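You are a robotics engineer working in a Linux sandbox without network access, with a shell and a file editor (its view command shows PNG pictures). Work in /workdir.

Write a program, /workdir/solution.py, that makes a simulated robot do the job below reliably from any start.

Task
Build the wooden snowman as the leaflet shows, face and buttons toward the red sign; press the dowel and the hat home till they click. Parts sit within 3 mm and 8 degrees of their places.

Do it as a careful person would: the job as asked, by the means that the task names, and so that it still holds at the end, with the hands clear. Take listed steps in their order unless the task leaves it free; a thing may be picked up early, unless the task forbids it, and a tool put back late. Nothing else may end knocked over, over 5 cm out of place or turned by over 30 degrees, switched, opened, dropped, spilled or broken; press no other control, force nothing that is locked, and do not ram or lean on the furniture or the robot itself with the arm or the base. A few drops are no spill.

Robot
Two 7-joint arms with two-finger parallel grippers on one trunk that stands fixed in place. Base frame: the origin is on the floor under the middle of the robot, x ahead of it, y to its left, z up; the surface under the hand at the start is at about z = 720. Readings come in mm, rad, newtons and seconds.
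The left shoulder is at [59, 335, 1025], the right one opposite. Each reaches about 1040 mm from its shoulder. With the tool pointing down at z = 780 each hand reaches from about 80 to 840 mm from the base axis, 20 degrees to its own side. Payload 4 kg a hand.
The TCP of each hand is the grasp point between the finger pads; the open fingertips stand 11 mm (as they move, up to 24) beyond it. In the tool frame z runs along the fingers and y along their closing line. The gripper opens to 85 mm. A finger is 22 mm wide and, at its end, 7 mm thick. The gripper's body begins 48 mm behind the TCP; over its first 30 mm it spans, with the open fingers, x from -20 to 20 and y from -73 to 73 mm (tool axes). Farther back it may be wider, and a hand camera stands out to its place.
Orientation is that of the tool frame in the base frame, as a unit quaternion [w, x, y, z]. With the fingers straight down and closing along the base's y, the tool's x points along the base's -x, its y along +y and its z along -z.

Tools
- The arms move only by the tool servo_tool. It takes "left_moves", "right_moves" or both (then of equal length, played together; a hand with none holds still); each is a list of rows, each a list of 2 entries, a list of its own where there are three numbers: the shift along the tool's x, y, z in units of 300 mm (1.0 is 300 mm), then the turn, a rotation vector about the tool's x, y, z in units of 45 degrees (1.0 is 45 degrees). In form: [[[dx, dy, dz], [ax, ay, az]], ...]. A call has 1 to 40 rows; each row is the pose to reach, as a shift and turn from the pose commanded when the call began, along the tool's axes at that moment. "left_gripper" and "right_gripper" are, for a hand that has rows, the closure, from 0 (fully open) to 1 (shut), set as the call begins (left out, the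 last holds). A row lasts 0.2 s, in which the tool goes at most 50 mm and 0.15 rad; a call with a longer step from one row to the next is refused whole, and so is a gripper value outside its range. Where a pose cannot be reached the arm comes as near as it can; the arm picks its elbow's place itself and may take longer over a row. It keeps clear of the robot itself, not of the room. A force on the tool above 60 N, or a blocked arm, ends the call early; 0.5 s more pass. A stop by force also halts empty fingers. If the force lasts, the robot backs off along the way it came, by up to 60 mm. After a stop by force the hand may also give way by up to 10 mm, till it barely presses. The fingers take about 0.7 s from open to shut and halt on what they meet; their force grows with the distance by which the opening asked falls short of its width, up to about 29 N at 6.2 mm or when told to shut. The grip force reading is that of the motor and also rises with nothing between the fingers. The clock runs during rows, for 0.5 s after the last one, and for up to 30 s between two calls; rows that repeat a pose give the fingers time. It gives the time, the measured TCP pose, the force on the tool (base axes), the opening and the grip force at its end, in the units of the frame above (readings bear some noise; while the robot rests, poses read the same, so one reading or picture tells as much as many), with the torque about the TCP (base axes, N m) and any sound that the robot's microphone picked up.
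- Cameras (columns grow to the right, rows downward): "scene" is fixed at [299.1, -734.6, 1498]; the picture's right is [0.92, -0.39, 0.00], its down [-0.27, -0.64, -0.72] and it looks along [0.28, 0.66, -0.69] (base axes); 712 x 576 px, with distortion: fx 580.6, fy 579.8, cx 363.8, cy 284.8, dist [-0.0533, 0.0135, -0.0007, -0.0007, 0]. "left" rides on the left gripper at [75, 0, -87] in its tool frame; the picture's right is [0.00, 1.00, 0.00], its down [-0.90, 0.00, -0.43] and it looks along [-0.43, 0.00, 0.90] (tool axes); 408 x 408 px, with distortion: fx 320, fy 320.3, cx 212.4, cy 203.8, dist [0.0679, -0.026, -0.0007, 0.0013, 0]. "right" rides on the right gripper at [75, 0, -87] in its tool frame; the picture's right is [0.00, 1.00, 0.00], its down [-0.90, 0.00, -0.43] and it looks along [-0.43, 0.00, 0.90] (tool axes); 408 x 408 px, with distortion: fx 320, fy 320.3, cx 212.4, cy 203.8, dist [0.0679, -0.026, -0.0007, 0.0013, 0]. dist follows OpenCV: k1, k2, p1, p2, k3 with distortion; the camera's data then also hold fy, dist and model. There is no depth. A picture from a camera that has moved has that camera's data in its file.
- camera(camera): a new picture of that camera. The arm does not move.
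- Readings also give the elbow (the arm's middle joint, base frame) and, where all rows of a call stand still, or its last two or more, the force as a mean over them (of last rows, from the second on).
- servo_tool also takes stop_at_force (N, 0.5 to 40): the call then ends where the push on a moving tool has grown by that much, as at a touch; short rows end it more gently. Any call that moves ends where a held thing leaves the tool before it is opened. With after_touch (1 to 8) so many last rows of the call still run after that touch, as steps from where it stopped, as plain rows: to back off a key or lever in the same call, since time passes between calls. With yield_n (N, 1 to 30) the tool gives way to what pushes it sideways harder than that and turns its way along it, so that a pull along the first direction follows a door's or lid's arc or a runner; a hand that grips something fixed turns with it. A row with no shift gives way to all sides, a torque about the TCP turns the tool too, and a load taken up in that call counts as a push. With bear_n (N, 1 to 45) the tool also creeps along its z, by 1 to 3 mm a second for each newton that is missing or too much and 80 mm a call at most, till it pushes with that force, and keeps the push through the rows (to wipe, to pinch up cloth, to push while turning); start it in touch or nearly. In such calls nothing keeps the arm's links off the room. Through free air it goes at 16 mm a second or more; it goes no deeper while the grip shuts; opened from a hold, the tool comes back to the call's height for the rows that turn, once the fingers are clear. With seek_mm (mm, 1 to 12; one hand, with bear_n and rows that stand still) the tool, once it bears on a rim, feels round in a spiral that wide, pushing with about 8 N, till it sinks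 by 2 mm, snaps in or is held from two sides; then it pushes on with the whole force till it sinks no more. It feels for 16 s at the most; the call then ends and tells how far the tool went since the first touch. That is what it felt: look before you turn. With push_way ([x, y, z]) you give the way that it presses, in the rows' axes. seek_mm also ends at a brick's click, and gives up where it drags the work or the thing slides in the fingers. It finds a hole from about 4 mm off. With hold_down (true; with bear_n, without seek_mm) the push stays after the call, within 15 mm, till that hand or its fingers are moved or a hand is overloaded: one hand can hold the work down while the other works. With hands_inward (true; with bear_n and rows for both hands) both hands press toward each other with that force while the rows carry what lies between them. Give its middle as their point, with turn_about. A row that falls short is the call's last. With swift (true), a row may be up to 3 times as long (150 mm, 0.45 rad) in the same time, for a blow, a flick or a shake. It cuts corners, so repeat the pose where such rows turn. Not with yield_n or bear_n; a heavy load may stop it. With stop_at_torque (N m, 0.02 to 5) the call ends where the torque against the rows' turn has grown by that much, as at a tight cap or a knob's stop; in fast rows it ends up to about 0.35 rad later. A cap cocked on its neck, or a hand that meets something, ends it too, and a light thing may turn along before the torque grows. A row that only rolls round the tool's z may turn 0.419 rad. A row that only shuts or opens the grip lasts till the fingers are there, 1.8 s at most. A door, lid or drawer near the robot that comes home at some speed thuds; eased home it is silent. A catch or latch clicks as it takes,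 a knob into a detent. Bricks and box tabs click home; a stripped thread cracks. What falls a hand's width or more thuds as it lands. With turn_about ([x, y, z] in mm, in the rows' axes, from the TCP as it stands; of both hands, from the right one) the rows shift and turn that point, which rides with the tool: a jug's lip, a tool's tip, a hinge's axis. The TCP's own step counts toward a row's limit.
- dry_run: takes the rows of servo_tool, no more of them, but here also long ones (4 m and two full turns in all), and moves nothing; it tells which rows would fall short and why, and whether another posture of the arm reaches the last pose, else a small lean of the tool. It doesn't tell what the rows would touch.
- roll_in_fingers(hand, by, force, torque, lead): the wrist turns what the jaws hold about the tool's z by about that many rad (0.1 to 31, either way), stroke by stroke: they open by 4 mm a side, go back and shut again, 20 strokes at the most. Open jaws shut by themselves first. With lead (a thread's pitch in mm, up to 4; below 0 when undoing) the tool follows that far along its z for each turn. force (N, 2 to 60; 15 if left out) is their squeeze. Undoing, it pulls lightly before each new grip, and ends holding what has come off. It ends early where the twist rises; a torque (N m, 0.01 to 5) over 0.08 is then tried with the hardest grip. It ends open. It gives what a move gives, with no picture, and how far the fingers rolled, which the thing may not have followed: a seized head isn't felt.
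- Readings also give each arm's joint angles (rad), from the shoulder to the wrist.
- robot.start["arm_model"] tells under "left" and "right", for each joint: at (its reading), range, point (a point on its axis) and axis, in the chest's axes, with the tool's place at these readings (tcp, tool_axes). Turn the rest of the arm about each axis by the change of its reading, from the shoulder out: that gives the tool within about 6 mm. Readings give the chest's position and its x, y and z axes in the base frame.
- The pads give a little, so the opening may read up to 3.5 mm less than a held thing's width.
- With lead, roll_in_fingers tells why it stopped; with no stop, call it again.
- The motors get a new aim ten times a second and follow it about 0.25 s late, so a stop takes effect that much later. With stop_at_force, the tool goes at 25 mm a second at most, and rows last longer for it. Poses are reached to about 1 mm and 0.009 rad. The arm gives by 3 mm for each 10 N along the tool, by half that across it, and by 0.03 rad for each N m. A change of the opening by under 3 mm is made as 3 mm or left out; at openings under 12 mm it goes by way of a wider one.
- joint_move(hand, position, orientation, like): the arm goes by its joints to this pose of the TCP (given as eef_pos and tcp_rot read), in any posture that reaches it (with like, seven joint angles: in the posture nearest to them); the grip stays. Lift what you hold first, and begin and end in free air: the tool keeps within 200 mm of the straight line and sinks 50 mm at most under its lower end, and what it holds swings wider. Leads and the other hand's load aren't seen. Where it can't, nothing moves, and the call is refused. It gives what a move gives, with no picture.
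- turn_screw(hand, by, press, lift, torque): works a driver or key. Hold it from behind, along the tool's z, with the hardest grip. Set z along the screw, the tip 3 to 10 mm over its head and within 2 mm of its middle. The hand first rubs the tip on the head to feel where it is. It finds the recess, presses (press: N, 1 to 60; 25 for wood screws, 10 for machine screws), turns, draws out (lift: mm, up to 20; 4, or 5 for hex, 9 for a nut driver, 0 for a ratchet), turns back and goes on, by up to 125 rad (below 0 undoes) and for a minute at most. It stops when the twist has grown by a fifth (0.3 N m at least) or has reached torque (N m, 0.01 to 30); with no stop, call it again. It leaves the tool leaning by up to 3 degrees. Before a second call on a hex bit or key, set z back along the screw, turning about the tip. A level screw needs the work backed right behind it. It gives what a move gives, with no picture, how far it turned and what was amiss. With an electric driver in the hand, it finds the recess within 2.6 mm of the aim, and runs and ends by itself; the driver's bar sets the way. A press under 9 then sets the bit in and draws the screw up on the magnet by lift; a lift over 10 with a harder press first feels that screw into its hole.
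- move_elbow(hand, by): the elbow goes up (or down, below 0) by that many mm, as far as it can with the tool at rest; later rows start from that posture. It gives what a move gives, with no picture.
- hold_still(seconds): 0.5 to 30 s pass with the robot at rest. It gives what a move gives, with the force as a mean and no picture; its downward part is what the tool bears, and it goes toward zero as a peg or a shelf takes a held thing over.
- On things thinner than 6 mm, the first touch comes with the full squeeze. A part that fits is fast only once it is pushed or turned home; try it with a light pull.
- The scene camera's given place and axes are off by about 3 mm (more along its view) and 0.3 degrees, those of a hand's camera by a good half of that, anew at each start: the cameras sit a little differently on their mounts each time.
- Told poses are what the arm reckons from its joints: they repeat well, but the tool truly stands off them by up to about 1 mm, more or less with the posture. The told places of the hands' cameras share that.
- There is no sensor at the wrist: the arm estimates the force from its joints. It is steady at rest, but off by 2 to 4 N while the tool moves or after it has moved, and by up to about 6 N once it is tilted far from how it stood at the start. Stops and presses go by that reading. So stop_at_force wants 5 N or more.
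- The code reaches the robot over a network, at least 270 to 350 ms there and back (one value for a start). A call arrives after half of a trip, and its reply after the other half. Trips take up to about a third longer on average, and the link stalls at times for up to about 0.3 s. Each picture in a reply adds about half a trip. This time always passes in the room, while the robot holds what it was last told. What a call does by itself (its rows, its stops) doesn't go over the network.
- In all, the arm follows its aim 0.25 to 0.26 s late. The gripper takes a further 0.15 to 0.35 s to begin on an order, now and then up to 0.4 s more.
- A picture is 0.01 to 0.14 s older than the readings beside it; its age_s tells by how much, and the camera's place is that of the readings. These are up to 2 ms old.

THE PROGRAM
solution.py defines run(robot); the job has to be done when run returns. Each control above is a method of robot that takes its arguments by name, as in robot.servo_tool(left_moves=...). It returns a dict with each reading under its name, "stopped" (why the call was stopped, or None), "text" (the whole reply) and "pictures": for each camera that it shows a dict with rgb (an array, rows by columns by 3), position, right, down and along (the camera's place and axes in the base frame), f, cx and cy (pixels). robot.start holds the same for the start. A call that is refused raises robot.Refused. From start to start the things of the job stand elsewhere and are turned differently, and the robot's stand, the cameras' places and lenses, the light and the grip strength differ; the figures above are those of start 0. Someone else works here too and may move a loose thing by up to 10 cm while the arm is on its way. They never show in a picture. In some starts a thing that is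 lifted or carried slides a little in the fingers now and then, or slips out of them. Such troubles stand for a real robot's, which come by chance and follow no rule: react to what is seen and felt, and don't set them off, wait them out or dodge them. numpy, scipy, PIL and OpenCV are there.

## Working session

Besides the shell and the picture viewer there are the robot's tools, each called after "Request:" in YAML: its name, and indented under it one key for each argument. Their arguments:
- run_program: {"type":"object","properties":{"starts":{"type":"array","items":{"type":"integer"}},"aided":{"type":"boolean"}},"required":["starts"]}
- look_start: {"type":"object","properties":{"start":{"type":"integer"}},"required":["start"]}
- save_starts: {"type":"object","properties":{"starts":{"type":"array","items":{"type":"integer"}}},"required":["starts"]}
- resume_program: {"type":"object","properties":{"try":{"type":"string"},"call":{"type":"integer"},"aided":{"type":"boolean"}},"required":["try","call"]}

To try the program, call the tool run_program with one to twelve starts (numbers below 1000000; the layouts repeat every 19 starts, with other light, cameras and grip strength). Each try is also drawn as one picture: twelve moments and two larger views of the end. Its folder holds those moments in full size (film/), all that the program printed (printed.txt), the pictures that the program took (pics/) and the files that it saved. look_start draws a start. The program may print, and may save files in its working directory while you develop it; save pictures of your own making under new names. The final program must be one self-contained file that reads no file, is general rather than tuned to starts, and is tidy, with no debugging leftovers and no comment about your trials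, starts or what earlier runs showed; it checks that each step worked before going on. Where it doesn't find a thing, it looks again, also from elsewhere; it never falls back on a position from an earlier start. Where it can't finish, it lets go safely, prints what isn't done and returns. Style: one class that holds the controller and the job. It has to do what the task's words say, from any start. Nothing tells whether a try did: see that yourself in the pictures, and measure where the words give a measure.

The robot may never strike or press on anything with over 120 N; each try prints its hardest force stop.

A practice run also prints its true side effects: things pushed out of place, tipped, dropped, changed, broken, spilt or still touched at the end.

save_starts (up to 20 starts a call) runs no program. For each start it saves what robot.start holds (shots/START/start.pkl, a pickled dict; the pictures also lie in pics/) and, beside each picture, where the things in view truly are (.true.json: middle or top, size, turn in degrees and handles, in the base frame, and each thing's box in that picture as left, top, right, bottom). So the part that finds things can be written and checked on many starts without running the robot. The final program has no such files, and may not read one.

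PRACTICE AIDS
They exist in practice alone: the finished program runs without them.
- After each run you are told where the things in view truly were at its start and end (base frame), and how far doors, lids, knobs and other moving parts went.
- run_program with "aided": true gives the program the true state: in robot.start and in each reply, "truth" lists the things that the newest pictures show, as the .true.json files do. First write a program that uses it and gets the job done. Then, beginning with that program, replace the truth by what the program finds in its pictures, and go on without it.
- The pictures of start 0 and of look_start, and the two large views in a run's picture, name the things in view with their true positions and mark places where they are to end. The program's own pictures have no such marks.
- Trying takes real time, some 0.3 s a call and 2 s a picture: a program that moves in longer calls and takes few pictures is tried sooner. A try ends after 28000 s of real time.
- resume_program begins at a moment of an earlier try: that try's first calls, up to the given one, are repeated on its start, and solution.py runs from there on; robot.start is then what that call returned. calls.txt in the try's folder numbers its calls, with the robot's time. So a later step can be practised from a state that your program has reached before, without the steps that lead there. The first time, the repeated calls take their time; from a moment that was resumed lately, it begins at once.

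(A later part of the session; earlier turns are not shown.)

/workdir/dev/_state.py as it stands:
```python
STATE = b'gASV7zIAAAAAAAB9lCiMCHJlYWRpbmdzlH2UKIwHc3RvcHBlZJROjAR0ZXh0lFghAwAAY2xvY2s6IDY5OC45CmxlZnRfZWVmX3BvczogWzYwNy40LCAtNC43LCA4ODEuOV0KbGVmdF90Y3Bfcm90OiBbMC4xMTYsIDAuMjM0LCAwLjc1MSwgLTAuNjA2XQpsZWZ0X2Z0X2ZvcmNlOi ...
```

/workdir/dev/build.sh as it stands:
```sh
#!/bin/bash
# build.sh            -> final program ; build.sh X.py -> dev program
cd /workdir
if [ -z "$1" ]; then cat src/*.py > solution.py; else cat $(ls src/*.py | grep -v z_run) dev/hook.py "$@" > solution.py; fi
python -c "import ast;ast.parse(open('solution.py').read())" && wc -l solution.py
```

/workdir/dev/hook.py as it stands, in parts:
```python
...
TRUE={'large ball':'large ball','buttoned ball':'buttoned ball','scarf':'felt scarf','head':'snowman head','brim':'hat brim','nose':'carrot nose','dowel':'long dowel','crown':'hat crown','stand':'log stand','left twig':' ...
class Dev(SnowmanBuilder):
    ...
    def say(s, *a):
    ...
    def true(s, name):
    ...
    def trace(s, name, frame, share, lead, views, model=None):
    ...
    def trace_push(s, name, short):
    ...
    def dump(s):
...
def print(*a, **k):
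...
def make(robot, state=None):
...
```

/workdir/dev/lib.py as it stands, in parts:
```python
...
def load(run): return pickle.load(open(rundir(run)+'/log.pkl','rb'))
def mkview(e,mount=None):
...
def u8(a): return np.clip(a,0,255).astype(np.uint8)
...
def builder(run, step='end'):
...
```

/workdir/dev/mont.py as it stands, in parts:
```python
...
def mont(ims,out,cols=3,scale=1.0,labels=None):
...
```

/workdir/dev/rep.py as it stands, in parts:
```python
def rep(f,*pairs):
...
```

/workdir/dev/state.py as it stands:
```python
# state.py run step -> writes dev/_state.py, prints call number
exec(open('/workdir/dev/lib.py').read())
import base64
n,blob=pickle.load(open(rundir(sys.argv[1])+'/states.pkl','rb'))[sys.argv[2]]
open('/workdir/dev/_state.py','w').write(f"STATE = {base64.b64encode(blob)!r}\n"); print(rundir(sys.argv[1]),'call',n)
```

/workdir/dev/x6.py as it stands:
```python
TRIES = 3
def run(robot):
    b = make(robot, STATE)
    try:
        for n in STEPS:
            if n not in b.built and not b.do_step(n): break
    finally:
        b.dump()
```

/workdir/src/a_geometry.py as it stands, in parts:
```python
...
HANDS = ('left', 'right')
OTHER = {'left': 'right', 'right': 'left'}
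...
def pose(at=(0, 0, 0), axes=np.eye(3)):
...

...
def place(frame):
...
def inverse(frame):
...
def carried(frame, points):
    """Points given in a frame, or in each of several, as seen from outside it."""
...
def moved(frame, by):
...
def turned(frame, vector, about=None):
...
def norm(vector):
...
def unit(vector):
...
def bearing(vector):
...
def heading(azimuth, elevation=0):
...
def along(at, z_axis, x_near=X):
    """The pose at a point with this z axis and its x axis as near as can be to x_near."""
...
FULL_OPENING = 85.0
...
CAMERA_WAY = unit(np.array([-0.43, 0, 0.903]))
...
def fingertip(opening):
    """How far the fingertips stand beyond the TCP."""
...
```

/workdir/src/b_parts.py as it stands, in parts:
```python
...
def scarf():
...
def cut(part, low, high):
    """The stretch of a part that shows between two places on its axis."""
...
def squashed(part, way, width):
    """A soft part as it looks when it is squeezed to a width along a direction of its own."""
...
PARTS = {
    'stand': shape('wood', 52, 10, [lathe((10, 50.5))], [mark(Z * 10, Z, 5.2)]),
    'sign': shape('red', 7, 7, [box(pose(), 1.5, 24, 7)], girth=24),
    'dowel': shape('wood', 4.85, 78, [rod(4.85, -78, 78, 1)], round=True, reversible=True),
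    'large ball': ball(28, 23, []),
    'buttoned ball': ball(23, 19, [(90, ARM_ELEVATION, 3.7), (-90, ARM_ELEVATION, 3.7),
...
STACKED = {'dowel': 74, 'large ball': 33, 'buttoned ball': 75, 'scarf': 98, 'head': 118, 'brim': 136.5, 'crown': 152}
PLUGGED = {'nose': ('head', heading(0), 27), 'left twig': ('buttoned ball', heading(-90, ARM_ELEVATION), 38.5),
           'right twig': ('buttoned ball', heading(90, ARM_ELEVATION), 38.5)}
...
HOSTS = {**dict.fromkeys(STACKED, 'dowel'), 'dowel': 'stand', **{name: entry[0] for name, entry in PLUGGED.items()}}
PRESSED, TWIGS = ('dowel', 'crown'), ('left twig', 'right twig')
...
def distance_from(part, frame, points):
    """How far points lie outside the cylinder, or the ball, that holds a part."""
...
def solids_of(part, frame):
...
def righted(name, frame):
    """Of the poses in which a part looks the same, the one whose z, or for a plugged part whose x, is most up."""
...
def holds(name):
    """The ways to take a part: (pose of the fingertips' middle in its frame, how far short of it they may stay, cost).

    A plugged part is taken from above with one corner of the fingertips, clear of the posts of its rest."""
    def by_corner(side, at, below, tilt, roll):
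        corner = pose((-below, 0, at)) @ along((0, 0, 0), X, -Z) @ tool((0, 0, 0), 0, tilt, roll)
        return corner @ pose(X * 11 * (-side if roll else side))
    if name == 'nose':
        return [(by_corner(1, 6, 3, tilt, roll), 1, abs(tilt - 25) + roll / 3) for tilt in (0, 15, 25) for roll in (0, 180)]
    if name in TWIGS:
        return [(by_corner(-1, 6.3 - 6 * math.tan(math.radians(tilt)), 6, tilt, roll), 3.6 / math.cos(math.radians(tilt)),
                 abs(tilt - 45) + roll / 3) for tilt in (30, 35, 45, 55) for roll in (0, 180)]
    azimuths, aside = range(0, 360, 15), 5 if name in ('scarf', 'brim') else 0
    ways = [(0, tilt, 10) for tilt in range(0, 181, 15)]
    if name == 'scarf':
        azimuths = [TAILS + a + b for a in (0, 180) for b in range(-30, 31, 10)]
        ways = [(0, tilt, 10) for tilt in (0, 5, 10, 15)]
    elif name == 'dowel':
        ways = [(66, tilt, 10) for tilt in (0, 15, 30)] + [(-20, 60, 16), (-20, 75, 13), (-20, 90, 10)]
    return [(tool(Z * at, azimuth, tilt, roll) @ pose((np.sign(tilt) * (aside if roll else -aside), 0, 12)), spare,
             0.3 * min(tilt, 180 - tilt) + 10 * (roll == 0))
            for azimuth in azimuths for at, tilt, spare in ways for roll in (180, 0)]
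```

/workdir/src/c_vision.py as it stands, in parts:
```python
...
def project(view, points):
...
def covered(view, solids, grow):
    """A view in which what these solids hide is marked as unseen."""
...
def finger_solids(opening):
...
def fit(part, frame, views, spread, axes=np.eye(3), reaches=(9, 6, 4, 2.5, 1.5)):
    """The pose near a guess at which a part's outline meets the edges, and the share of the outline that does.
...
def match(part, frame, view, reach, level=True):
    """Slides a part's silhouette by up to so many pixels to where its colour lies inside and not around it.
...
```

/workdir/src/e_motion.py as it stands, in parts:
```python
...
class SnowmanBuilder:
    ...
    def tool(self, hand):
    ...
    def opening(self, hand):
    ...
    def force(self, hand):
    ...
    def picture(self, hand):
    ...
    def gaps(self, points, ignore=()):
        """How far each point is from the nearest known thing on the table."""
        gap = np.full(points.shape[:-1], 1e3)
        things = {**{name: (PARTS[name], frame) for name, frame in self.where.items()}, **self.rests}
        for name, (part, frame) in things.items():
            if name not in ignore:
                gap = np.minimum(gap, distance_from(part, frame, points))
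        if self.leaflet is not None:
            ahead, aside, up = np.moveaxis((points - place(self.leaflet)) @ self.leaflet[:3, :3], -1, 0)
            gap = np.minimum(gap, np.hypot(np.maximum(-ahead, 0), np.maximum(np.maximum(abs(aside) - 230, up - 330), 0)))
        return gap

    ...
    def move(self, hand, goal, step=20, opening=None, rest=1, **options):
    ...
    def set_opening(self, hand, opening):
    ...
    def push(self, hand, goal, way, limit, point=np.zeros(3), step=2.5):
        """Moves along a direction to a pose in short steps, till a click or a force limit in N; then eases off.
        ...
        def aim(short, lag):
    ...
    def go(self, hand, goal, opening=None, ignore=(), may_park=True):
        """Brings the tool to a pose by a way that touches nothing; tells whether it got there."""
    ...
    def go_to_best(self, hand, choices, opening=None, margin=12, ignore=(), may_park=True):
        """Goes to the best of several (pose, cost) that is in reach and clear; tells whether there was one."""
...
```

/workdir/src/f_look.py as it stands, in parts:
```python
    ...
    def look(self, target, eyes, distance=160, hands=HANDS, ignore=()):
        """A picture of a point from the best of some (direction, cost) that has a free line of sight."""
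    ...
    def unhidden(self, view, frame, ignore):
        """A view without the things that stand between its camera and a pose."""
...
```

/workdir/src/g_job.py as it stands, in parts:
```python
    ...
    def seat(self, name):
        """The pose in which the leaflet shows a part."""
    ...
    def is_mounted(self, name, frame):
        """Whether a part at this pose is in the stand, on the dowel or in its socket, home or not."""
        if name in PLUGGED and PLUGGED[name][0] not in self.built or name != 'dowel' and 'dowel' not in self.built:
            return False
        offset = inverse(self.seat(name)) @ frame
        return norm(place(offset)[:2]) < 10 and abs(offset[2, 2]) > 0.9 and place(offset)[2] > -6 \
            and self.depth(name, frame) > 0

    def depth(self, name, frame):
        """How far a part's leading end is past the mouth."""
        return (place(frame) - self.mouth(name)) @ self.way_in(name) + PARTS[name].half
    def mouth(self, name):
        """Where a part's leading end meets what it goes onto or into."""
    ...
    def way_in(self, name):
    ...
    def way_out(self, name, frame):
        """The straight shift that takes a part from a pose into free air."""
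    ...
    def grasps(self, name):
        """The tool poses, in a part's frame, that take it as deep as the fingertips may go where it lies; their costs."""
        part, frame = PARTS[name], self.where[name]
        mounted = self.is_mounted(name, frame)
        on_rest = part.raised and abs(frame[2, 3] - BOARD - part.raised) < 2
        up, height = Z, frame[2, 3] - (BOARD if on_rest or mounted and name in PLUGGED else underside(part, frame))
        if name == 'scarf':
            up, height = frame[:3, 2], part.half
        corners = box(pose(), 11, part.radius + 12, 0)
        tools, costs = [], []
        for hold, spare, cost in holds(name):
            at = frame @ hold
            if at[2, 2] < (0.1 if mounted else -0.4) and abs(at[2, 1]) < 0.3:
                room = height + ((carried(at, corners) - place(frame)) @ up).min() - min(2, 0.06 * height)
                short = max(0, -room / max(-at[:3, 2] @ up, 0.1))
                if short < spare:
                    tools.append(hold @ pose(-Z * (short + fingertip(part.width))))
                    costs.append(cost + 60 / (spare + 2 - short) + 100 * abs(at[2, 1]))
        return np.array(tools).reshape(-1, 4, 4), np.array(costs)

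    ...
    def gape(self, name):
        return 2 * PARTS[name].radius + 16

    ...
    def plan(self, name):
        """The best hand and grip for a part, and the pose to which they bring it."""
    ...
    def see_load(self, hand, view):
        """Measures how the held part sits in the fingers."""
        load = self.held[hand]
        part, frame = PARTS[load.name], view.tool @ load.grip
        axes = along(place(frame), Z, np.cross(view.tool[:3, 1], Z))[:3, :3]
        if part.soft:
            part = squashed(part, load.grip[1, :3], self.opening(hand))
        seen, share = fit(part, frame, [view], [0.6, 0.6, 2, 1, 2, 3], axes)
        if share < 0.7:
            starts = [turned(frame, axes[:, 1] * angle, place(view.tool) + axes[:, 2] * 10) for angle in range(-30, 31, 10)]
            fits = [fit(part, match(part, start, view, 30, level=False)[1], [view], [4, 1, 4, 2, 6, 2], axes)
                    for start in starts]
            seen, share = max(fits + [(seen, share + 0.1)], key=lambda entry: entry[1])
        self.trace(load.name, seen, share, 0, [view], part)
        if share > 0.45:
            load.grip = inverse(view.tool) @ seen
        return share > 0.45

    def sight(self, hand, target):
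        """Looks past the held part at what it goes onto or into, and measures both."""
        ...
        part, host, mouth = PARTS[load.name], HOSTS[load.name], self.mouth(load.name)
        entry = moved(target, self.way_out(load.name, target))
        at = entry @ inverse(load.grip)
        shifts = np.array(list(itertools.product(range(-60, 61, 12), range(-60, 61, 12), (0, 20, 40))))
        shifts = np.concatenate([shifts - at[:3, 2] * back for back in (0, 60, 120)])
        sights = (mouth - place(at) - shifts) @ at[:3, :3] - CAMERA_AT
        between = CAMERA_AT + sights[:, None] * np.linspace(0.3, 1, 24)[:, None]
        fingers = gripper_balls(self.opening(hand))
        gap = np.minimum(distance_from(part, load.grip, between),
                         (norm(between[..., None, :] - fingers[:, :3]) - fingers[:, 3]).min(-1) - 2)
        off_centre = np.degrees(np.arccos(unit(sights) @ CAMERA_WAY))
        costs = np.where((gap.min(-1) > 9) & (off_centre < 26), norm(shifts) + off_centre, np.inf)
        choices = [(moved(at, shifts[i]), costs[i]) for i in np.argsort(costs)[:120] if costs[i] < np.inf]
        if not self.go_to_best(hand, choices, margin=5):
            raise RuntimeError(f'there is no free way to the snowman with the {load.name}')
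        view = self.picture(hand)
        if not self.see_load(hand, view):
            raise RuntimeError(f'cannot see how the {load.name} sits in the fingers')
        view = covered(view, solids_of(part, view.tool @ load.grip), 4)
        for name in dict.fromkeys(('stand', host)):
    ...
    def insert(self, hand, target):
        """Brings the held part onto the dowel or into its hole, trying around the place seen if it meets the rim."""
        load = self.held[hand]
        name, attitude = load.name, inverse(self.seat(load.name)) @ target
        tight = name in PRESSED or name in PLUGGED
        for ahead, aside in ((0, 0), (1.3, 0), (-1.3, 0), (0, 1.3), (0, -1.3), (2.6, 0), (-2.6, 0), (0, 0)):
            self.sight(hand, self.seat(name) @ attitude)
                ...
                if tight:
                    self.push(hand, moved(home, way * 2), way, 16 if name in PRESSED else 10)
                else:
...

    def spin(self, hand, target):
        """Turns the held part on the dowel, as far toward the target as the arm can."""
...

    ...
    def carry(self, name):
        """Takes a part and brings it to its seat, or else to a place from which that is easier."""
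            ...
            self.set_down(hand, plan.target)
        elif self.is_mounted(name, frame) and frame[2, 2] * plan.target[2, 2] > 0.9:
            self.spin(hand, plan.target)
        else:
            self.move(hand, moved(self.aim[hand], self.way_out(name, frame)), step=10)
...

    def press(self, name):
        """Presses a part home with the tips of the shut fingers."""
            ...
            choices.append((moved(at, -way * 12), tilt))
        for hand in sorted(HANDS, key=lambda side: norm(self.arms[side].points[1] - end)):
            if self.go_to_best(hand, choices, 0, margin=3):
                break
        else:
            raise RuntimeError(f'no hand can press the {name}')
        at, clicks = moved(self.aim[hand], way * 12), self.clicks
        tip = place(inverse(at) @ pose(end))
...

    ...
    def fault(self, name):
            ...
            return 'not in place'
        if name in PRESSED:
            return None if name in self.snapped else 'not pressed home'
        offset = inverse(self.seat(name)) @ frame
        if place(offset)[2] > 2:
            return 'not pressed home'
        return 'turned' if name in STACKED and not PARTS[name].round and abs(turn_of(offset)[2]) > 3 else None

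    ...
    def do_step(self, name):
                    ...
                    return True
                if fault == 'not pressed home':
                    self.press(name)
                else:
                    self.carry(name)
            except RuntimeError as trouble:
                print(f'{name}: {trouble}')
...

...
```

```bash
cd /workdir && cut -c1-200 runs/029_start2/trace.txt | tail -30; python - <<'E'
exec(open('/workdir/dev/lib.py').read())
L=[e for e in load('29:2')][2:]
def crop(e):
    v=mkview(e); c=project(v,np.array([598,-35,825.])); z=1.8
    if e['hand']=='left': return cv2.resize(u8(v.image),(320,320))
    return cv2.warpAffine(u8(v.image),np.array([[z,0,160-z*c[0]],[0,z,160-z*c[1]]]),(320,320),flags=cv2.INTER_CUBIC)
mont([crop(e) for e in L][:15],'/workdir/v/a.png',5,1,[str(e['n']) for e in L])
E
```

```text
[2 703s] inspect left twig l 1 [515.1 297.2 742.5] az -66.3 tilt 89.6 share 0.85 lead inf err [0.1 0.2 0.5] yaw -0.1 truetilt 0
[4 707s] inspect left twig l 2 [515.1 296.8 742. ] az -156.1 tilt 89.9 share 0.91 lead inf err [ 0.1 -0.2  0. ] yaw -0.1 truetilt 0
[4 707s] PLAN left twig left cost 1013 pick az -90 tilt 45 camaz 90 put az -150 tilt 45 camaz 30 [500.  80. 729.] yaw -150 grip [ 6.5  0.  20.6]
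[6 713s] take left twig l 1 [515.1 295.8 742. ] az -90.0 tilt 90.0 share 0.92 lead 0.0 err [ 0.1 -1.2 -0. ] yaw -0.0 truetilt 0
[12 721s] see_load left twig l 1 [515.6 296.2 766.7] az 74.2 tilt 90.3 share 0.89 lead 0.0 err [-0.4 -0.8 -0.3] yaw -0.2 truetilt 0
[13 726s] True
[15 731s] TRUTH left[599, 0, 840]y89t25 butt[598, -63, 811]y-90t1 crow[601, -63, 888]y-44t2 stan[597, -64, 743]y-90t0
[20 737s] 20 [598.29 -10.4  835.46] [-0.2 -0.2 -1.5]
[21 737s] TRUTH left[599, -9, 836]y89t25 butt[598, -63, 811]y-90t1 crow[601, -63, 888]y-44t2 stan[597, -64, 743]y-90t0
[22 739s] 17 [599.23 -12.2  834.16] [-0.2 -0.8 -1.2]
[23 739s] TRUTH left[600, -11, 835]y89t25 butt[598, -63, 811]y-90t1 crow[601, -63, 888]y-44t2 stan[597, -64, 743]y-90t0
[25 742s] 14 [598.73 -16.5  833.36] [-0.7 -0.2 -1.9]
[26 742s] TRUTH left[599, -16, 833]y89t25 butt[598, -63, 811]y-90t1 crow[601, -63, 888]y-44t2 stan[597, -64, 743]y-90t0
[27 744s] 11 [598.99 -18.16 831.86] [-0.5  0.4 -1.5]
[28 744s] TRUTH left[599, -17, 832]y89t25 butt[598, -63, 811]y-92t1 crow[601, -63, 888]y-44t2 stan[597, -64, 743]y-90t0
[29 746s] 8 [598.76 -20.73 830.66] [-0.7 -0.2 -2.3]
[30 746s] TRUTH left[599, -20, 831]y89t25 butt[598, -63, 811]y-92t0 crow[600, -63, 888]y-44t1 stan[597, -64, 743]y-90t0
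[31 748s] 5 [598.36 -23.83 829.36] [ 0.  -0.1 -1.9]
[32 748s] TRUTH left[599, -23, 830]y89t25 butt[598, -63, 811]y-91t0 crow[600, -63, 888]y-44t1 stan[597, -64, 743]y-90t0
[33 750s] 2 [598.56 -26.43 828.36] [-0.5 -0.2 -1.3]
[34 750s] TRUTH left[599, -26, 829]y89t25 butt[598, -64, 811]y-91t0 crow[600, -63, 889]y-44t1 stan[597, -64, 743]y-90t0
[35 752s] 0 [598.66 -28.17 827.46] [-0.8  1.8  1.1]
[36 752s] TRUTH left[599, -27, 828]y89t25 butt[598, -64, 811]y-91t0 crow[600, -63, 889]y-44t1 stan[597, -64, 743]y-90t0
[40 758s] -2 [598.47 -30.39 827.36] [-1.7  0.9  3.5]
[41 758s] TRUTH left[599, -30, 828]y89t25 butt[598, -66, 811]y-91t0 crow[600, -67, 888]y-44t2 stan[597, -65, 743]y-90t0
[43 760s] TRUTH left[604, -30, 828]y81t24 butt[598, -66, 811]y-98t0 crow[600, -67, 889]y-44t2 stan[597, -65, 743]y-90t0
[45 763s] TRUTH left[604, -30, 828]y81t24 butt[598, -66, 811]y-98t0 crow[600, -67, 889]y-44t2 stan[597, -65, 743]y-90t0
[47 774s] TRUTH left[604, -30, 828]y81t24 butt[598, -66, 811]y-98t0 crow[600, -67, 889]y-44t2 stan[597, -65, 743]y-90t0
```

View /workdir/v/a.png

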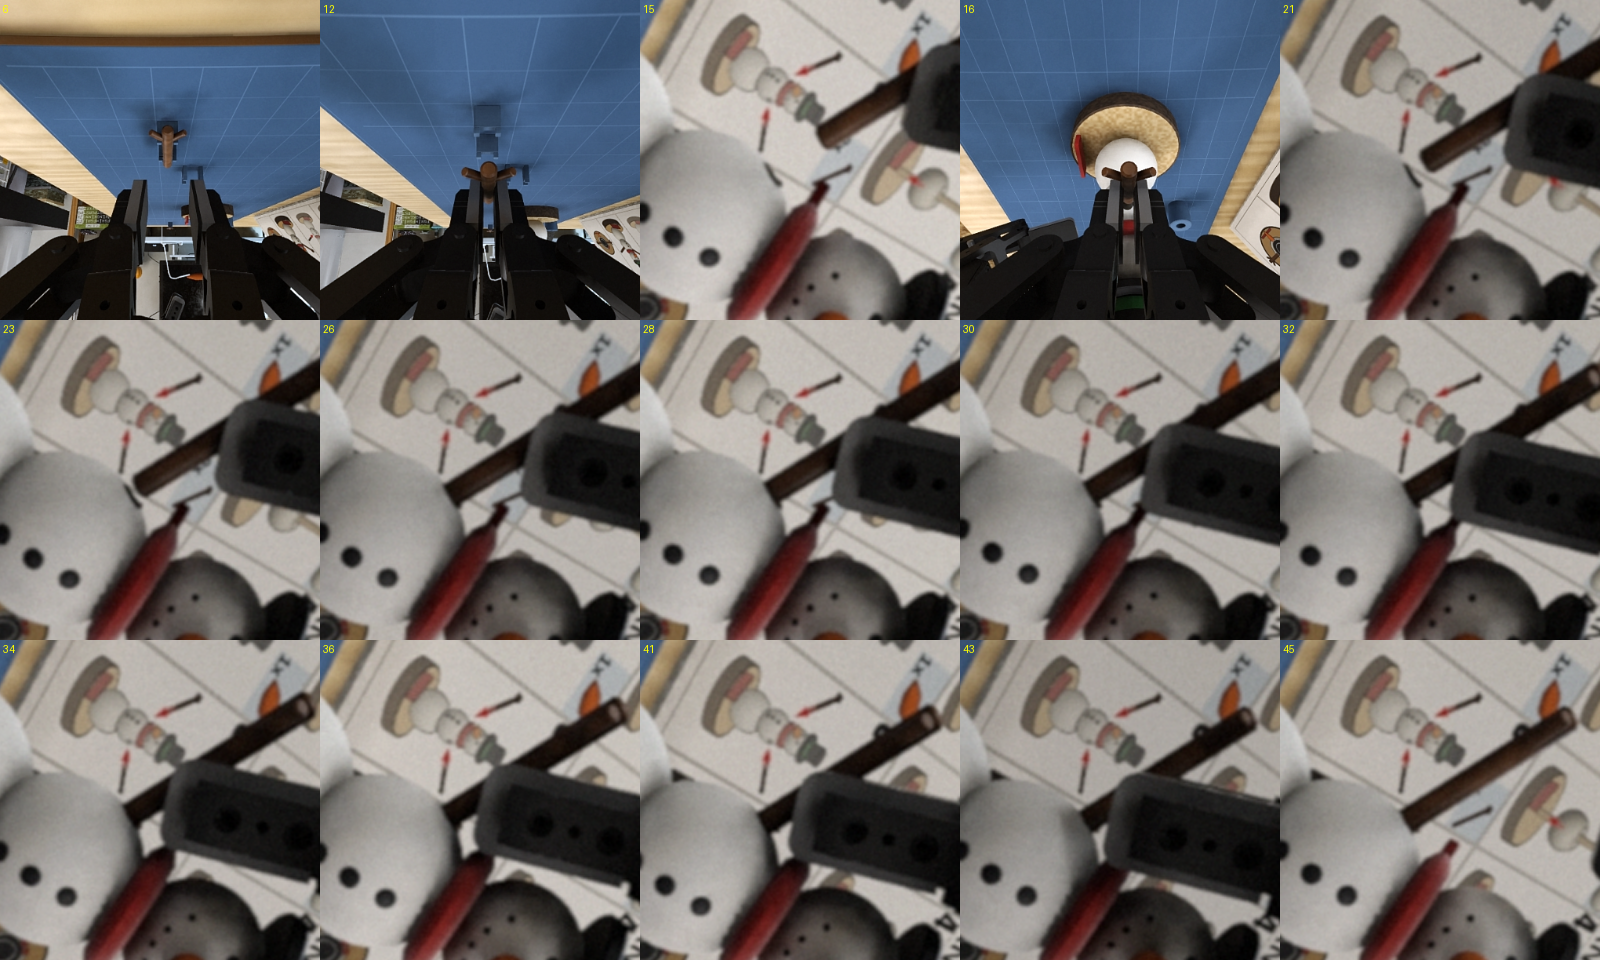

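```bash
cd /workdir && python dev/state.py 29:2 end; cat > dev/x7.py <<'E'
def truth(b, names=('left twig','buttoned ball','crown','stand')):
    b.say('TRUTH', ' '.join(f"{n[:4]}{[int(c) for c in t['centre']]}y{t['yaw']:.0f}t{t['tilt']}" for n in names for t in b.true(TRUE[n]) if t['centre'][2]>800 or n=='stand'))
def run(robot):
    b = make(robot, STATE)
    try:
        b.tag='side'
        out=heading(81,25); c=np.array([604,-30,828.])
        b.where['left twig']=along(c,out,Z)
        # pull it out by 8 mm with a grip farther out, let go, then push on its end
        g=along(c+out*8,out,Z)@along((0,0,0),X,-Z)@tool((0,0,0),0,0,0)@pose((0,0,5-fingertip(6.5)))
        b.move('left', g@pose(-Z*40), step=10); b.move('left', g, step=8); b.set_opening('left',0); b.picture('right'); truth(b)
        for d in (2,4,6,8):
            b.move('left', moved(g,out*d)); b.picture('right'); b.say(d, place(b.tool('left')), b.force('left')); truth(b)
        b.set_opening('left',14); b.move('left', b.aim['left']@pose(-Z*40), step=10); b.picture('right'); truth(b)
        end=c+out*31.3
        at=tool((0,0,0),81-180,55,180); at=pose(end-at[:3,2]*fingertip(0),at[:3,:3])@pose((5,0,0))
        b.say(b.go('left', moved(at,out*30), 0, may_park=False)); b.set_opening('left',0)
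        for d in (12,8,5,2,0,-2,-4,-6,-8):
            b.move('left', moved(at,out*d), step=5); b.picture('right'); b.say(d, place(b.tool('left')), b.force('left')); truth(b)
        b.move('left', moved(at,out*20), step=8); b.picture('right'); truth(b)
    finally:
        b.dump()
E
dev/build.sh dev/_state.py dev/x7.py; python - <<'E'
exec(open('/workdir/dev/lib.py').read())
b=builder('29:2')
out=heading(81,25); c=np.array([604,-30,828.])
g=along(c+out*8,out,Z)@along((0,0,0),X,-Z)@tool((0,0,0),0,0,0)@pose((0,0,5-fingertip(6.5)))
print(g.round(2), b.aim['left'].round(2))
E
```

```text
/workdir/runs/029_start2 call 47
1694 solution.py
[[  0.14   0.99   0.07 603.84]
 [  0.9   -0.16   0.42 -31.04]
 [  0.42   0.    -0.91 849.19]
 [  0.     0.     0.     1.  ]] [[  0.01   1.    -0.   598.61]
 [  0.94  -0.01  -0.34 -14.2 ]
 [ -0.34   0.    -0.94 888.29]
 [  0.     0.     0.     1.  ]]
```

```bash
cd /workdir && python - <<'E'
s=open('dev/x7.py').read()
s=s.replace("g=along(c+out*8,out,Z)@along((0,0,0),X,-Z)@tool((0,0,0),0,0,0)@pose((0,0,5-fingertip(6.5)))","g=along(c,out,Z)@pose((-1,0,11))@holds('left twig')[2][0]@pose((0,0,-1-fingertip(6.5)))")
open('dev/x7.py','w').write(s)
exec(open('/workdir/dev/lib.py').read())
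out=heading(81,25); c=np.array([604,-30,828.])
g=along(c,out,Z)@pose((-1,0,11))@holds('left twig')[2][0]@pose((0,0,-1-fingertip(6.5)))
print(g.round(2))
E
dev/build.sh dev/_state.py dev/x7.py
```

```text
[[  0.15   0.99  -0.03 605.32]
 [  0.97  -0.16  -0.17 -21.65]
 [ -0.17   0.    -0.98 854.36]
 [  0.     0.     0.     1.  ]]
1694 solution.py
```

Request:
resume_program:
  try: "029_start2"
  call: 396
  aided: true

```text
start 2: the program ran to its end; ended at 822 s after 38 calls; force stops 0; side effects: none; picture: runs/030_start2/film.png
truly, at the start (base frame, mm): large ball middle [616.0, 63.0, 749.0], turned 120.0 degrees; buttoned ball middle [468.0, -334.0, 745.0], turned -176.0 degrees; felt scarf middle [613.0, 285.0, 730.0], turned -152.0 degrees; snowman head middle [432.0, -205.0, 742.0], turned -155.0 degrees; hat brim middle [655.0, -285.0, 737.0], turned -90.0 degrees; carrot nose middle [535.0, 205.0, 742.0], turned 180.0 degrees; twig arm middle [515.0, 297.0, 742.0], turned 90.0 degrees; twig arm middle [525.0, -397.0, 742.0], turned -90.0 degrees; long dowel middle [665.0, -185.0, 804.0], turned 180.0 degrees; hat crown middle [612.0, -413.0, 739.0], turned -43.0 degrees; log stand middle [595.0, -65.0, 743.0], turned -90.0 degrees; snowman project board middle [575.0, -65.0, 738.0], turned -90.0 degrees; snowman leaflet middle [856.0, -39.0, 853.0], turned -93.0 degrees
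truly, at the end (base frame, mm): large ball middle [597.0, -65.0, 769.0], turned -179.0 degrees; buttoned ball middle [598.0, -65.0, 811.0], turned -101.0 degrees; felt scarf middle [603.0, -64.0, 834.0], turned -104.0 degrees; snowman head middle [599.0, -66.0, 854.0], turned -103.0 degrees; hat brim middle [598.0, -66.0, 872.0], turned 77.0 degrees; carrot nose middle [570.0, -59.0, 854.0], turned 166.0 degrees; twig arm middle [606.0, -21.0, 827.0], turned 80.0 degrees; twig arm middle [525.0, -397.0, 742.0], turned -90.0 degrees; hat crown middle [599.0, -65.0, 889.0], turned -44.0 degrees; log stand middle [597.0, -65.0, 743.0], turned -90.0 degrees; snowman project board middle [575.0, -65.0, 738.0], turned -90.0 degrees; snowman leaflet middle [856.0, -39.0, 853.0], turned -93.0 degrees
```

```bash
cd /workdir && cut -c1-200 runs/030_start2/trace.txt | tail -32; python - <<'E'
exec(open('/workdir/dev/lib.py').read())
L=[e for e in load('30:2')]
def crop(e):
    v=mkview(e); c=project(v,np.array([598,-25,828.])); z=1.5
    if e['hand']=='left': return cv2.resize(u8(v.image),(320,320))
    return cv2.warpAffine(u8(v.image),np.array([[z,0,160-z*c[0]],[0,z,160-z*c[1]]]),(320,320),flags=cv2.INTER_CUBIC)
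mont([crop(e) for e in L][:15],'/workdir/v/a.png',5,1,[str(e['n']) for e in L])
E
```

```text
[4 781s] TRUTH left[605, -29, 828]y81t24 butt[598, -66, 811]y-100t0 crow[600, -67, 889]y-44t1 stan[597, -65, 743]y-90t0
[6 782s] 2 [605.6 -20.  855.2] [ 0.6 -0.3 -1.2]
[6 782s] TRUTH left[605, -27, 829]y81t24 butt[598, -65, 811]y-100t0 crow[600, -67, 889]y-44t1 stan[597, -65, 743]y-90t0
[8 784s] 4 [606.2 -17.8 856.4] [ 0.2 -0.1 -1.1]
[8 784s] TRUTH left[605, -25, 830]y81t24 butt[598, -65, 811]y-100t0 crow[600, -67, 889]y-44t1 stan[597, -65, 743]y-90t0
[10 786s] 6 [606.1 -16.3 856.3] [ 0.  -0.3 -1.1]
[10 786s] TRUTH left[605, -23, 830]y81t24 butt[598, -65, 811]y-100t0 crow[600, -67, 889]y-44t1 stan[597, -65, 743]y-90t0
[12 788s] 8 [606.5 -14.2 857.5] [ 0.  -0.6 -1.2]
[12 788s] TRUTH left[606, -21, 831]y81t24 butt[598, -65, 811]y-100t0 crow[599, -67, 889]y-44t1 stan[597, -65, 743]y-90t0
[15 792s] TRUTH left[606, -21, 827]y81t17 butt[598, -65, 811]y-100t0 crow[599, -67, 889]y-44t1 stan[597, -65, 743]y-90t0
[17 800s] True
[20 804s] 12 [612.6  25.2 863.8] [-0.5 -1.6 -3.8]
[20 804s] TRUTH left[606, -21, 827]y81t17 butt[598, -65, 811]y-100t0 crow[599, -67, 889]y-44t1 stan[597, -65, 743]y-90t0
[22 806s] 8 [612.1  22.  862.1] [-0.6 -1.3 -3.5]
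[22 806s] TRUTH left[606, -21, 827]y81t17 butt[598, -65, 811]y-100t0 crow[599, -67, 889]y-44t1 stan[597, -65, 743]y-90t0
[24 808s] 5 [611.7  19.8 861.3] [-0.5 -1.1 -3. ]
[24 808s] TRUTH left[605, -21, 827]y81t16 butt[598, -66, 811]y-100t1 crow[599, -67, 889]y-44t1 stan[597, -65, 743]y-90t0
[26 809s] 2 [612.   16.7 860.3] [-0.5 -2.1 -3.2]
[26 809s] TRUTH left[606, -21, 827]y80t15 butt[598, -66, 811]y-101t1 crow[599, -67, 889]y-44t1 stan[597, -65, 743]y-90t0
[28 811s] 0 [611.   14.4 859.1] [-0.7 -1.7 -3.1]
[28 811s] TRUTH left[606, -21, 827]y80t15 butt[598, -65, 811]y-101t1 crow[599, -66, 889]y-44t1 stan[597, -65, 743]y-90t0
[30 813s] -2 [610.5  13.4 858.1] [-0.7 -1.8 -2.2]
[30 813s] TRUTH left[606, -21, 826]y80t15 butt[598, -65, 811]y-101t2 crow[599, -66, 889]y-44t1 stan[597, -65, 743]y-90t0
[32 815s] -4 [610.9  11.7 857.4] [-0.6 -1.7 -1.6]
[32 815s] TRUTH left[606, -20, 826]y80t14 butt[598, -65, 811]y-101t2 crow[599, -66, 889]y-44t1 stan[597, -65, 743]y-90t0
[34 817s] -6 [610.2   9.5 856.2] [-0.3 -2.  -1.9]
[34 817s] TRUTH left[606, -20, 826]y80t14 butt[598, -65, 811]y-101t2 crow[599, -65, 889]y-44t1 stan[597, -65, 743]y-90t0
[36 819s] -8 [610.4   8.4 855.8] [-0.6 -1.8 -1.7]
[36 819s] TRUTH left[606, -20, 826]y80t14 butt[598, -65, 811]y-102t2 crow[599, -65, 889]y-44t1 stan[597, -65, 743]y-90t0
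[38 821s] TRUTH left[606, -21, 827]y80t15 butt[598, -65, 811]y-101t0 crow[599, -65, 889]y-44t1 stan[597, -65, 743]y-90t0
```

View /workdir/v/a.png

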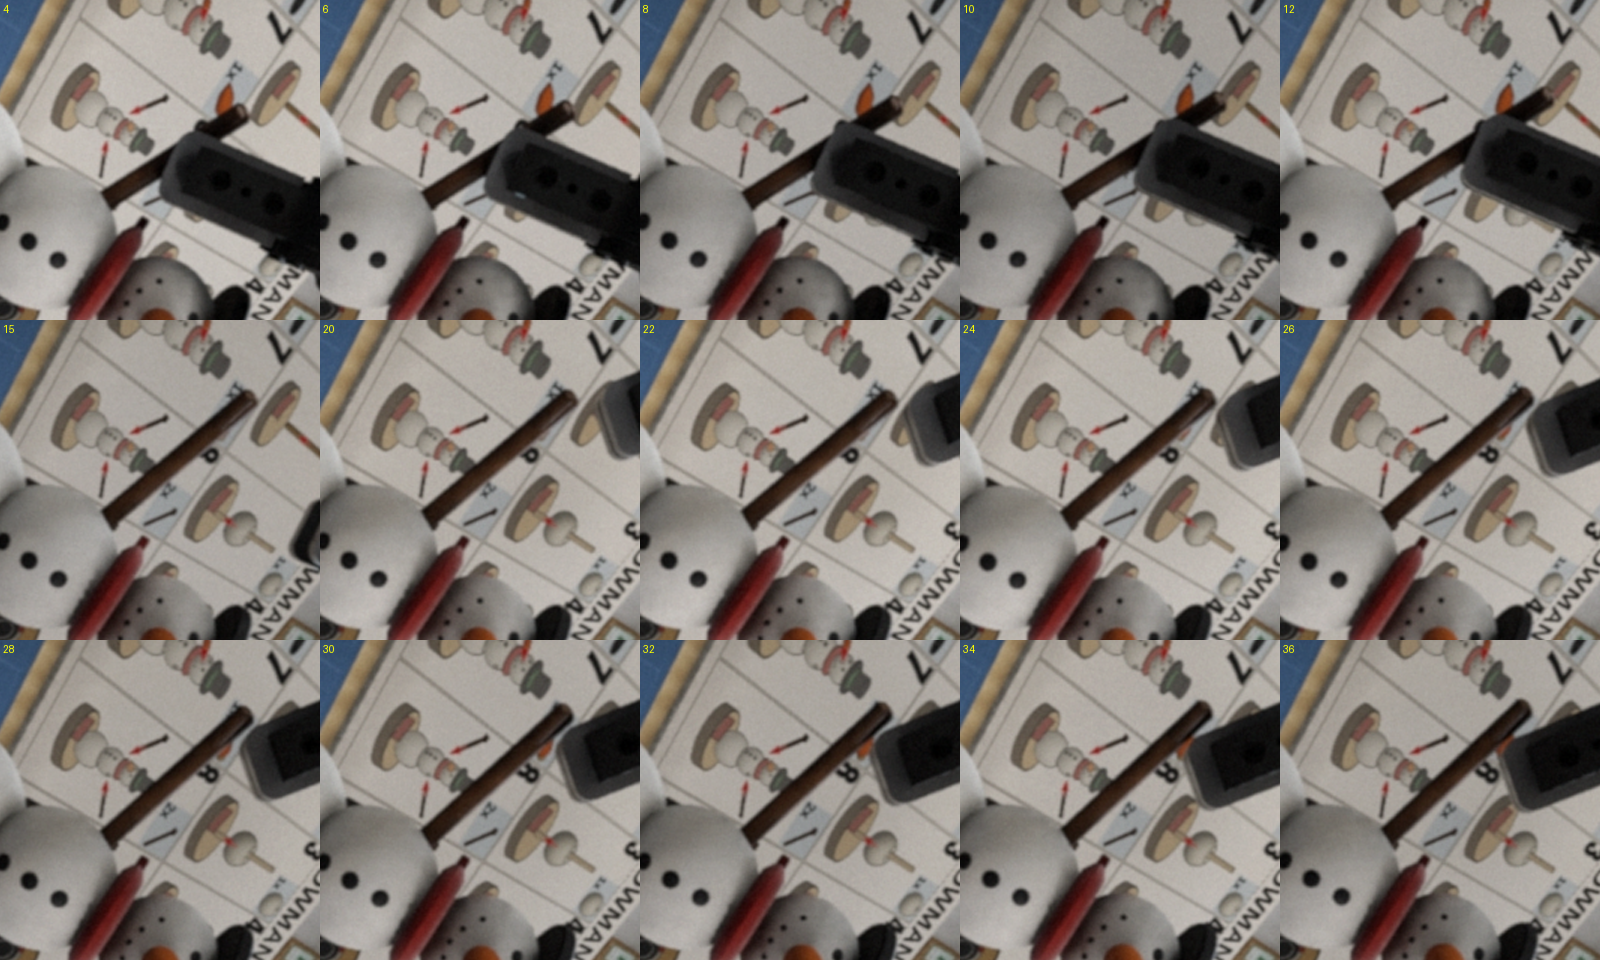

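```bash
cd /workdir
python - <<'E'
exec(open('dev/rep.py').read())
rep('b_parts.py',
("""    A plugged part is taken from above with one corner of the fingertips, clear of the posts of its rest.\"\"\"""",
 """    A plugged part is taken with one corner of the fingertips, clear of the posts of its rest and of the scarf.\"\"\""""),
("""        return [(by_corner(1, 6, 3, tilt, roll), 1, abs(tilt - 25) + roll / 3) for tilt in (0, 15, 25) for roll in (0, 180)]""",
 """        return [(by_corner(1, 6, 3, tilt, 0), 1, abs(tilt - 10)) for tilt in (0, 10, 20, 30)]"""),
("""        return [(by_corner(-1, 6.3 - 6 * math.tan(math.radians(tilt)), 6, tilt, roll), 3.6 / math.cos(math.radians(tilt)),
                 abs(tilt - 45) + roll / 3) for tilt in (30, 35, 45, 55) for roll in (0, 180)]""",
 """        return [(by_corner(-1, 6.3 - 3.5 * math.tan(math.radians(tilt)), 3.5, tilt, 180), 2.5, abs(tilt - 62))
                for tilt in (57, 62, 66)]"""),
)
rep('e_motion.py',
("""                gap = np.minimum(gap, distance_from(part, frame, points))""",
 """                gap = np.minimum(gap, distance_from(part, frame, points) + 2 * part.soft)"""))
rep('g_job.py',
("""        return 2 * PARTS[name].radius + 16""","""        return 2 * PARTS[name].radius + min(16, 2.5 * PARTS[name].radius)"""),
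("""            if at[2, 2] < (0.1 if mounted else -0.4) and abs(at[2, 1]) < 0.3:""","""            if at[2, 2] < (0.1 if mounted else -0.35) and abs(at[2, 1]) < 0.5:"""),
("""        \"\"\"Measures how the held part sits in the fingers.\"\"\"
        load = self.held[hand]
        part, frame = PARTS[load.name], view.tool @ load.grip
        axes = along(place(frame), Z, np.cross(view.tool[:3, 1], Z))[:3, :3]
        if part.soft:
            part = squashed(part, load.grip[1, :3], self.opening(hand))
        seen, share = fit(part, frame, [view], [0.6, 0.6, 2, 1, 2, 3], axes)
        if share < 0.7:
            starts = [turned(frame, axes[:, 1] * angle, place(view.tool) + axes[:, 2] * 10) for angle in range(-30, 31, 10)]
            fits = [fit(part, match(part, start, view, 30, level=False)[1], [view], [4, 1, 4, 2, 6, 2], axes)
                    for start in starts]
            seen, share = max(fits + [(seen, share + 0.1)], key=lambda entry: entry[1])
        self.trace(load.name, seen, share, 0, [view], part)
        if share > 0.45:
            load.grip = inverse(view.tool) @ seen
        return share > 0.45
""","""        \"\"\"Measures how the held part sits in the fingers, in a view from either hand; tells whether it could.\"\"\"
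        load, at = self.held[hand], self.tool(hand)
        frame = at @ load.grip
        part = PARTS[load.name]
        if part.soft:
            part = squashed(part, load.grip[1, :3], self.opening(hand))
        elif load.name in PLUGGED and self.is_mounted(load.name, frame):
            part = cut(part, self.depth(load.name, frame) + 2 - part.half, 99)
        axes = along(place(frame), Z, np.cross(at[:3, 1], Z))[:3, :3]
        spread = [0.6, 0.6, 2, 1, 2, 3] if view.hand == hand else [2, 0, 2, 0, 3, 0]
        seen, share = fit(part, frame, [view], spread, axes)
        if share < 0.7 and (load.name in STACKED or view.hand != hand):
            starts = [turned(frame, axes[:, 1] * angle, place(at) + axes[:, 2] * 10) for angle in range(-30, 31, 10)]
            fits = [fit(part, match(part, start, view, 30, level=False)[1], [view], [4, 1, 4, 2, 6, 2], axes)
                    for start in starts]
            slid = max(fits, key=lambda entry: entry[1])
            if slid[1] > max(0.55, share + 0.12):
                seen, share = slid
        self.trace(load.name, seen, share, 0, [view], part)
        if share > 0.45:
            load.grip = inverse(at) @ seen
        return share > 0.45
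"""),
("""        off_centre = np.degrees(np.arccos(unit(sights) @ CAMERA_WAY))
""","""        if load.name in PLUGGED:
            gap = np.minimum(gap, 5 + self.gaps(carried(at, between[:, :-1]) + shifts[:, None], (host,)))
        off_centre = np.degrees(np.arccos(unit(sights) @ CAMERA_WAY))
"""),
("""        gap = np.minimum(distance_from(part, load.grip, between),
                         (norm(between[..., None, :] - fingers[:, :3]) - fingers[:, 3]).min(-1) - 2)
        if load.name in PLUGGED:
            gap = np.minimum(gap, 5 + self.gaps(carried(at, between[:, :-1]) + shifts[:, None], (host,)))
""","""        gap = np.minimum(distance_from(part, load.grip, between),
                         (norm(between[..., None, :] - fingers[:, :3]) - fingers[:, 3]).min(-1) - 2)
        if load.name in PLUGGED:
            gap = np.minimum(gap, 6 + self.gaps(carried(at, between) + shifts[:, None], (host,)))
"""),
("""        if not self.see_load(hand, view):
            raise""","""        if not self.see_load(hand, view) and load.name in STACKED:
            raise"""),
("""        \"\"\"Brings the held part onto the dowel or into its hole, trying around the place seen if it meets the rim.\"\"\"
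        load = self.held[hand]
        name, attitude = load.name, inverse(self.seat(load.name)) @ target
        tight = name in PRESSED or name in PLUGGED
""","""        \"\"\"Brings the held part onto the dowel or into the stand, trying around the place seen if it meets the rim.\"\"\"
        load = self.held[hand]
        name, attitude = load.name, inverse(self.seat(load.name)) @ target
        tight = name in PRESSED
"""),
("way, 16 if name in PRESSED else 10)","way, 16)"),
("""    def spin(self, hand, target):""","""    def watch(self, hand):
        \"\"\"Measures the held part and its host with the other hand's camera, from the side.\"\"\"
        load, other = self.held[hand], OTHER[hand]
        host, way = HOSTS[load.name], self.way_in(load.name)
        eyes = [(heading(bearing(way) + side * aside, rise), abs(aside - 95) + rise)
                for side in (1, -1) for aside in range(75, 126, 10) for rise in (5, 15, 25)]
        view = self.look(self.mouth(load.name), eyes, 150, [other], (host,))
        view = covered(view, [carried(self.tool(hand), solid) for solid in finger_solids(self.opening(hand))], 4)
        if not self.see_load(hand, view):
            raise RuntimeError(f'cannot see how the {load.name} sits in the fingers')
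        frame = self.where[host]
        view = self.unhidden(covered(view, solids_of(PARTS[load.name], self.tool(hand) @ load.grip), 4), frame, (host,))
        seen, share = fit(PARTS[host], frame, [view], [3, 0, 2, 0, 2, 0], along(place(frame), Z, way)[:3, :3])
        self.trace(host, seen, share, 0, [view])
        if share < 0.5:
            raise RuntimeError(f'the {host} is not where it was')
        level = Z * (frame[2, 3] - seen[2, 3])
        self.where[host] = moved(seen, level)
        load.grip = inverse(self.tool(hand)) @ moved(self.tool(hand) @ load.grip, level)
        return self.depth(load.name, self.tool(hand) @ load.grip)

    def plug(self, hand):
        \"\"\"Plugs the held part into its socket, steered by what both cameras see.\"\"\"
        load = self.held[hand]
        name = load.name
        full = self.depth(name, self.seat(name))

        def at(depth):
            way = self.way_in(name)
            return moved(self.seat(name), way * (depth - full) + np.cross(way, Z) * aside) @ inverse(load.grip)

        def advance(depth):
            self.push(hand, at(depth), self.way_in(name), 5, place(load.grip @ pose(-Z * PARTS[name].half)))
            depth = self.watch(hand)
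            self.trace_push(name, -depth)
            return depth
        for aside in (0, 1, -1, 0):
            self.sight(hand, self.seat(name))
            self.move(hand, at(-12), step=12)
            self.watch(hand)
            self.move(hand, at(-8), step=8)
            advance(-3)
            if advance(5) > 3.5:
                depth = advance(full - 3 if name == 'nose' else full + 1)
                if depth > full - 5:
                    return
            self.move(hand, at(-10), step=6)
        raise RuntimeError(f'the {name} does not go in')

    def pinch(self):
        \"\"\"Presses the nose home by pinching it and the head, which leaves the loose stand where it is.\"\"\"
        head, way = PARTS['head'], self.way_in('nose')
        span = head.radius + PLUGGED['nose'][2] + PARTS['nose'].half
        middle = place(self.where['head']) + way * (head.radius - span / 2)
        choices = [(tool(middle, bearing(way) + side * 90, tilt, roll) @ pose(-Z * 68), abs(tilt - 85) + 20 * (roll == 0))
                   for side in (1, -1) for tilt in (80, 85, 90) for roll in (180, 0)]
        hand = self.nearest_to(middle, choices, FULL_OPENING)
        start = self.aim[hand]
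        self.move(hand, start @ pose(Z * 60), step=10)
        self.set_opening(hand, span - 5)
        self.trace_push('nose', self.opening(hand))
        if span - 3 < self.opening(hand) < span + 0.8:
            self.snapped.add('nose')
        self.set_opening(hand, FULL_OPENING)
        self.move(hand, start, step=12)
        self.where['nose'] = self.seat('nose')

    def nearest_to(self, point, choices, opening, margin=12):
        \"\"\"Brings the nearest hand that can to the best of several (pose, cost), and tells which it is.\"\"\"
        for hand in sorted(HANDS, key=lambda side: norm(self.arms[side].points[1] - point)):
            if self.go_to_best(hand, choices, opening, margin):
                return hand
        raise RuntimeError('no hand can get there')

    def spin(self, hand, target):"""),
("""        elif self.is_mounted(name, frame) and frame[2, 2] * plan.target[2, 2] > 0.9:
            self.spin(hand, plan.target)
""","""        elif name in PLUGGED:
            self.move(hand, moved(self.aim[hand], self.way_out(name, frame)), step=10)
            self.plug(hand)
        elif self.is_mounted(name, frame) and frame[2, 2] * plan.target[2, 2] > 0.9:
            self.spin(hand, plan.target)
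"""),
("""        for hand in sorted(HANDS, key=lambda side: norm(self.arms[side].points[1] - end)):
            if self.go_to_best(hand, choices, 0, margin=3):
                break
        else:
            raise RuntimeError(f'no hand can press the {name}')
""","""        hand = self.nearest_to(end, choices, 0, margin=3)
"""),
("""        if name in PRESSED:
            return None if name in self.snapped else 'not pressed home'
        offset = inverse(self.seat(name)) @ frame
        if place(offset)[2] > 2:
            return 'not pressed home'
""","""        offset = inverse(self.seat(name)) @ frame
        if name in PRESSED or name == 'nose':
            return None if name in self.snapped else 'not pressed home'
        if place(offset)[2] > 2:
            return 'not pressed home' if name in STACKED else 'not in place'
"""),
("""                if fault == 'not pressed home':
                    self.press(name)
                else:
                    self.carry(name)
""","""                if fault != 'not pressed home':
                    self.carry(name)
                elif name == 'nose':
                    self.pinch()
                else:
                    self.press(name)
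"""),
)
E
python - <<'E'
exec(open('/workdir/dev/lib.py').read())
b=builder('19:2','nose')
d=lambda T: f"az {bearing(T[:3, 2]):.0f} tilt {math.degrees(math.acos(np.clip(-T[2, 2], -1, 1))):.0f} camaz {bearing(T[:3, 0]):.0f}"
for n in PLUGGED:
    b.where[n]=righted(n,b.where[n]); p=b.plan(n); print(p.hand,p.cost,d(b.where[n]@inverse(p.grip)),d(p.target@inverse(p.grip)),place(p.target),place(p.grip))
    b.where[n]=b.seat(n); b.built.append(n)
E
python dev/state.py 19:2 nose; dev/build.sh dev/_state.py dev/x6.py
```

```text
left 20.0 az -0 tilt 10 camaz 180 az -1 tilt 10 camaz 179 [569.06 -62.24 854.  ] [-17.43   0.    22.79]
left 23.44112955454616 az -90 tilt 62 camaz -90 az -91 tilt 37 camaz -91 [597.38 -26.7  827.27] [-8.04  0.   22.76]
right 32.29619476476801 az 90 tilt 62 camaz 90 az 89 tilt 37 camaz 89 [596.73 -96.48 827.27] [-8.04  0.   22.76]
/workdir/runs/019_start2 call 307
1763 solution.py
```

Request:
resume_program:
  try: "019_start2"
  call: 307
  aided: true

```text
start 2: the program ran to its end; ended at 872 s after 123 calls; force stops 0; side effects: snow nose is still touched; picture: runs/031_start2/film.png
truly, at the start (base frame, mm): large ball middle [616.0, 63.0, 749.0], turned 120.0 degrees; buttoned ball middle [468.0, -334.0, 745.0], turned -176.0 degrees; felt scarf middle [613.0, 285.0, 730.0], turned -152.0 degrees; snowman head middle [432.0, -205.0, 742.0], turned -155.0 degrees; hat brim middle [655.0, -285.0, 737.0], turned -90.0 degrees; carrot nose middle [535.0, 205.0, 742.0], turned 180.0 degrees; twig arm middle [515.0, 297.0, 742.0], turned 90.0 degrees; twig arm middle [525.0, -397.0, 742.0], turned -90.0 degrees; long dowel middle [665.0, -185.0, 804.0], turned 180.0 degrees; hat crown middle [612.0, -413.0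, 739.0], turned -43.0 degrees; log stand middle [595.0, -65.0, 743.0], turned -90.0 degrees; snowman project board middle [575.0, -65.0, 738.0], turned -90.0 degrees; snowman leaflet middle [856.0, -39.0, 853.0], turned -93.0 degrees
truly, at the end (base frame, mm): large ball middle [600.0, -63.0, 769.0], turned 180.0 degrees; buttoned ball middle [602.0, -62.0, 811.0], turned -92.0 degrees; felt scarf middle [607.0, -60.0, 834.0], turned -93.0 degrees; snowman head middle [605.0, -63.0, 854.0], turned -96.0 degrees; hat brim middle [605.0, -63.0, 873.0], turned 84.0 degrees; carrot nose middle [500.0, 82.0, 756.0], turned -173.0 degrees; twig arm middle [525.0, -397.0, 742.0], turned -90.0 degrees; hat crown middle [606.0, -62.0, 888.0], turned -45.0 degrees; snowman project board middle [575.0, -65.0, 738.0], turned -90.0 degrees; log stand middle [598.0, -63.0, 743.0], turned -91.0 degrees; snowman leaflet middle [856.0, -39.0, 853.0], turned -93.0 degrees
nose: the head is not where it was
nose: there is no free way to the snowman with the nose
nose: there is no free way to the snowman with the nose
```

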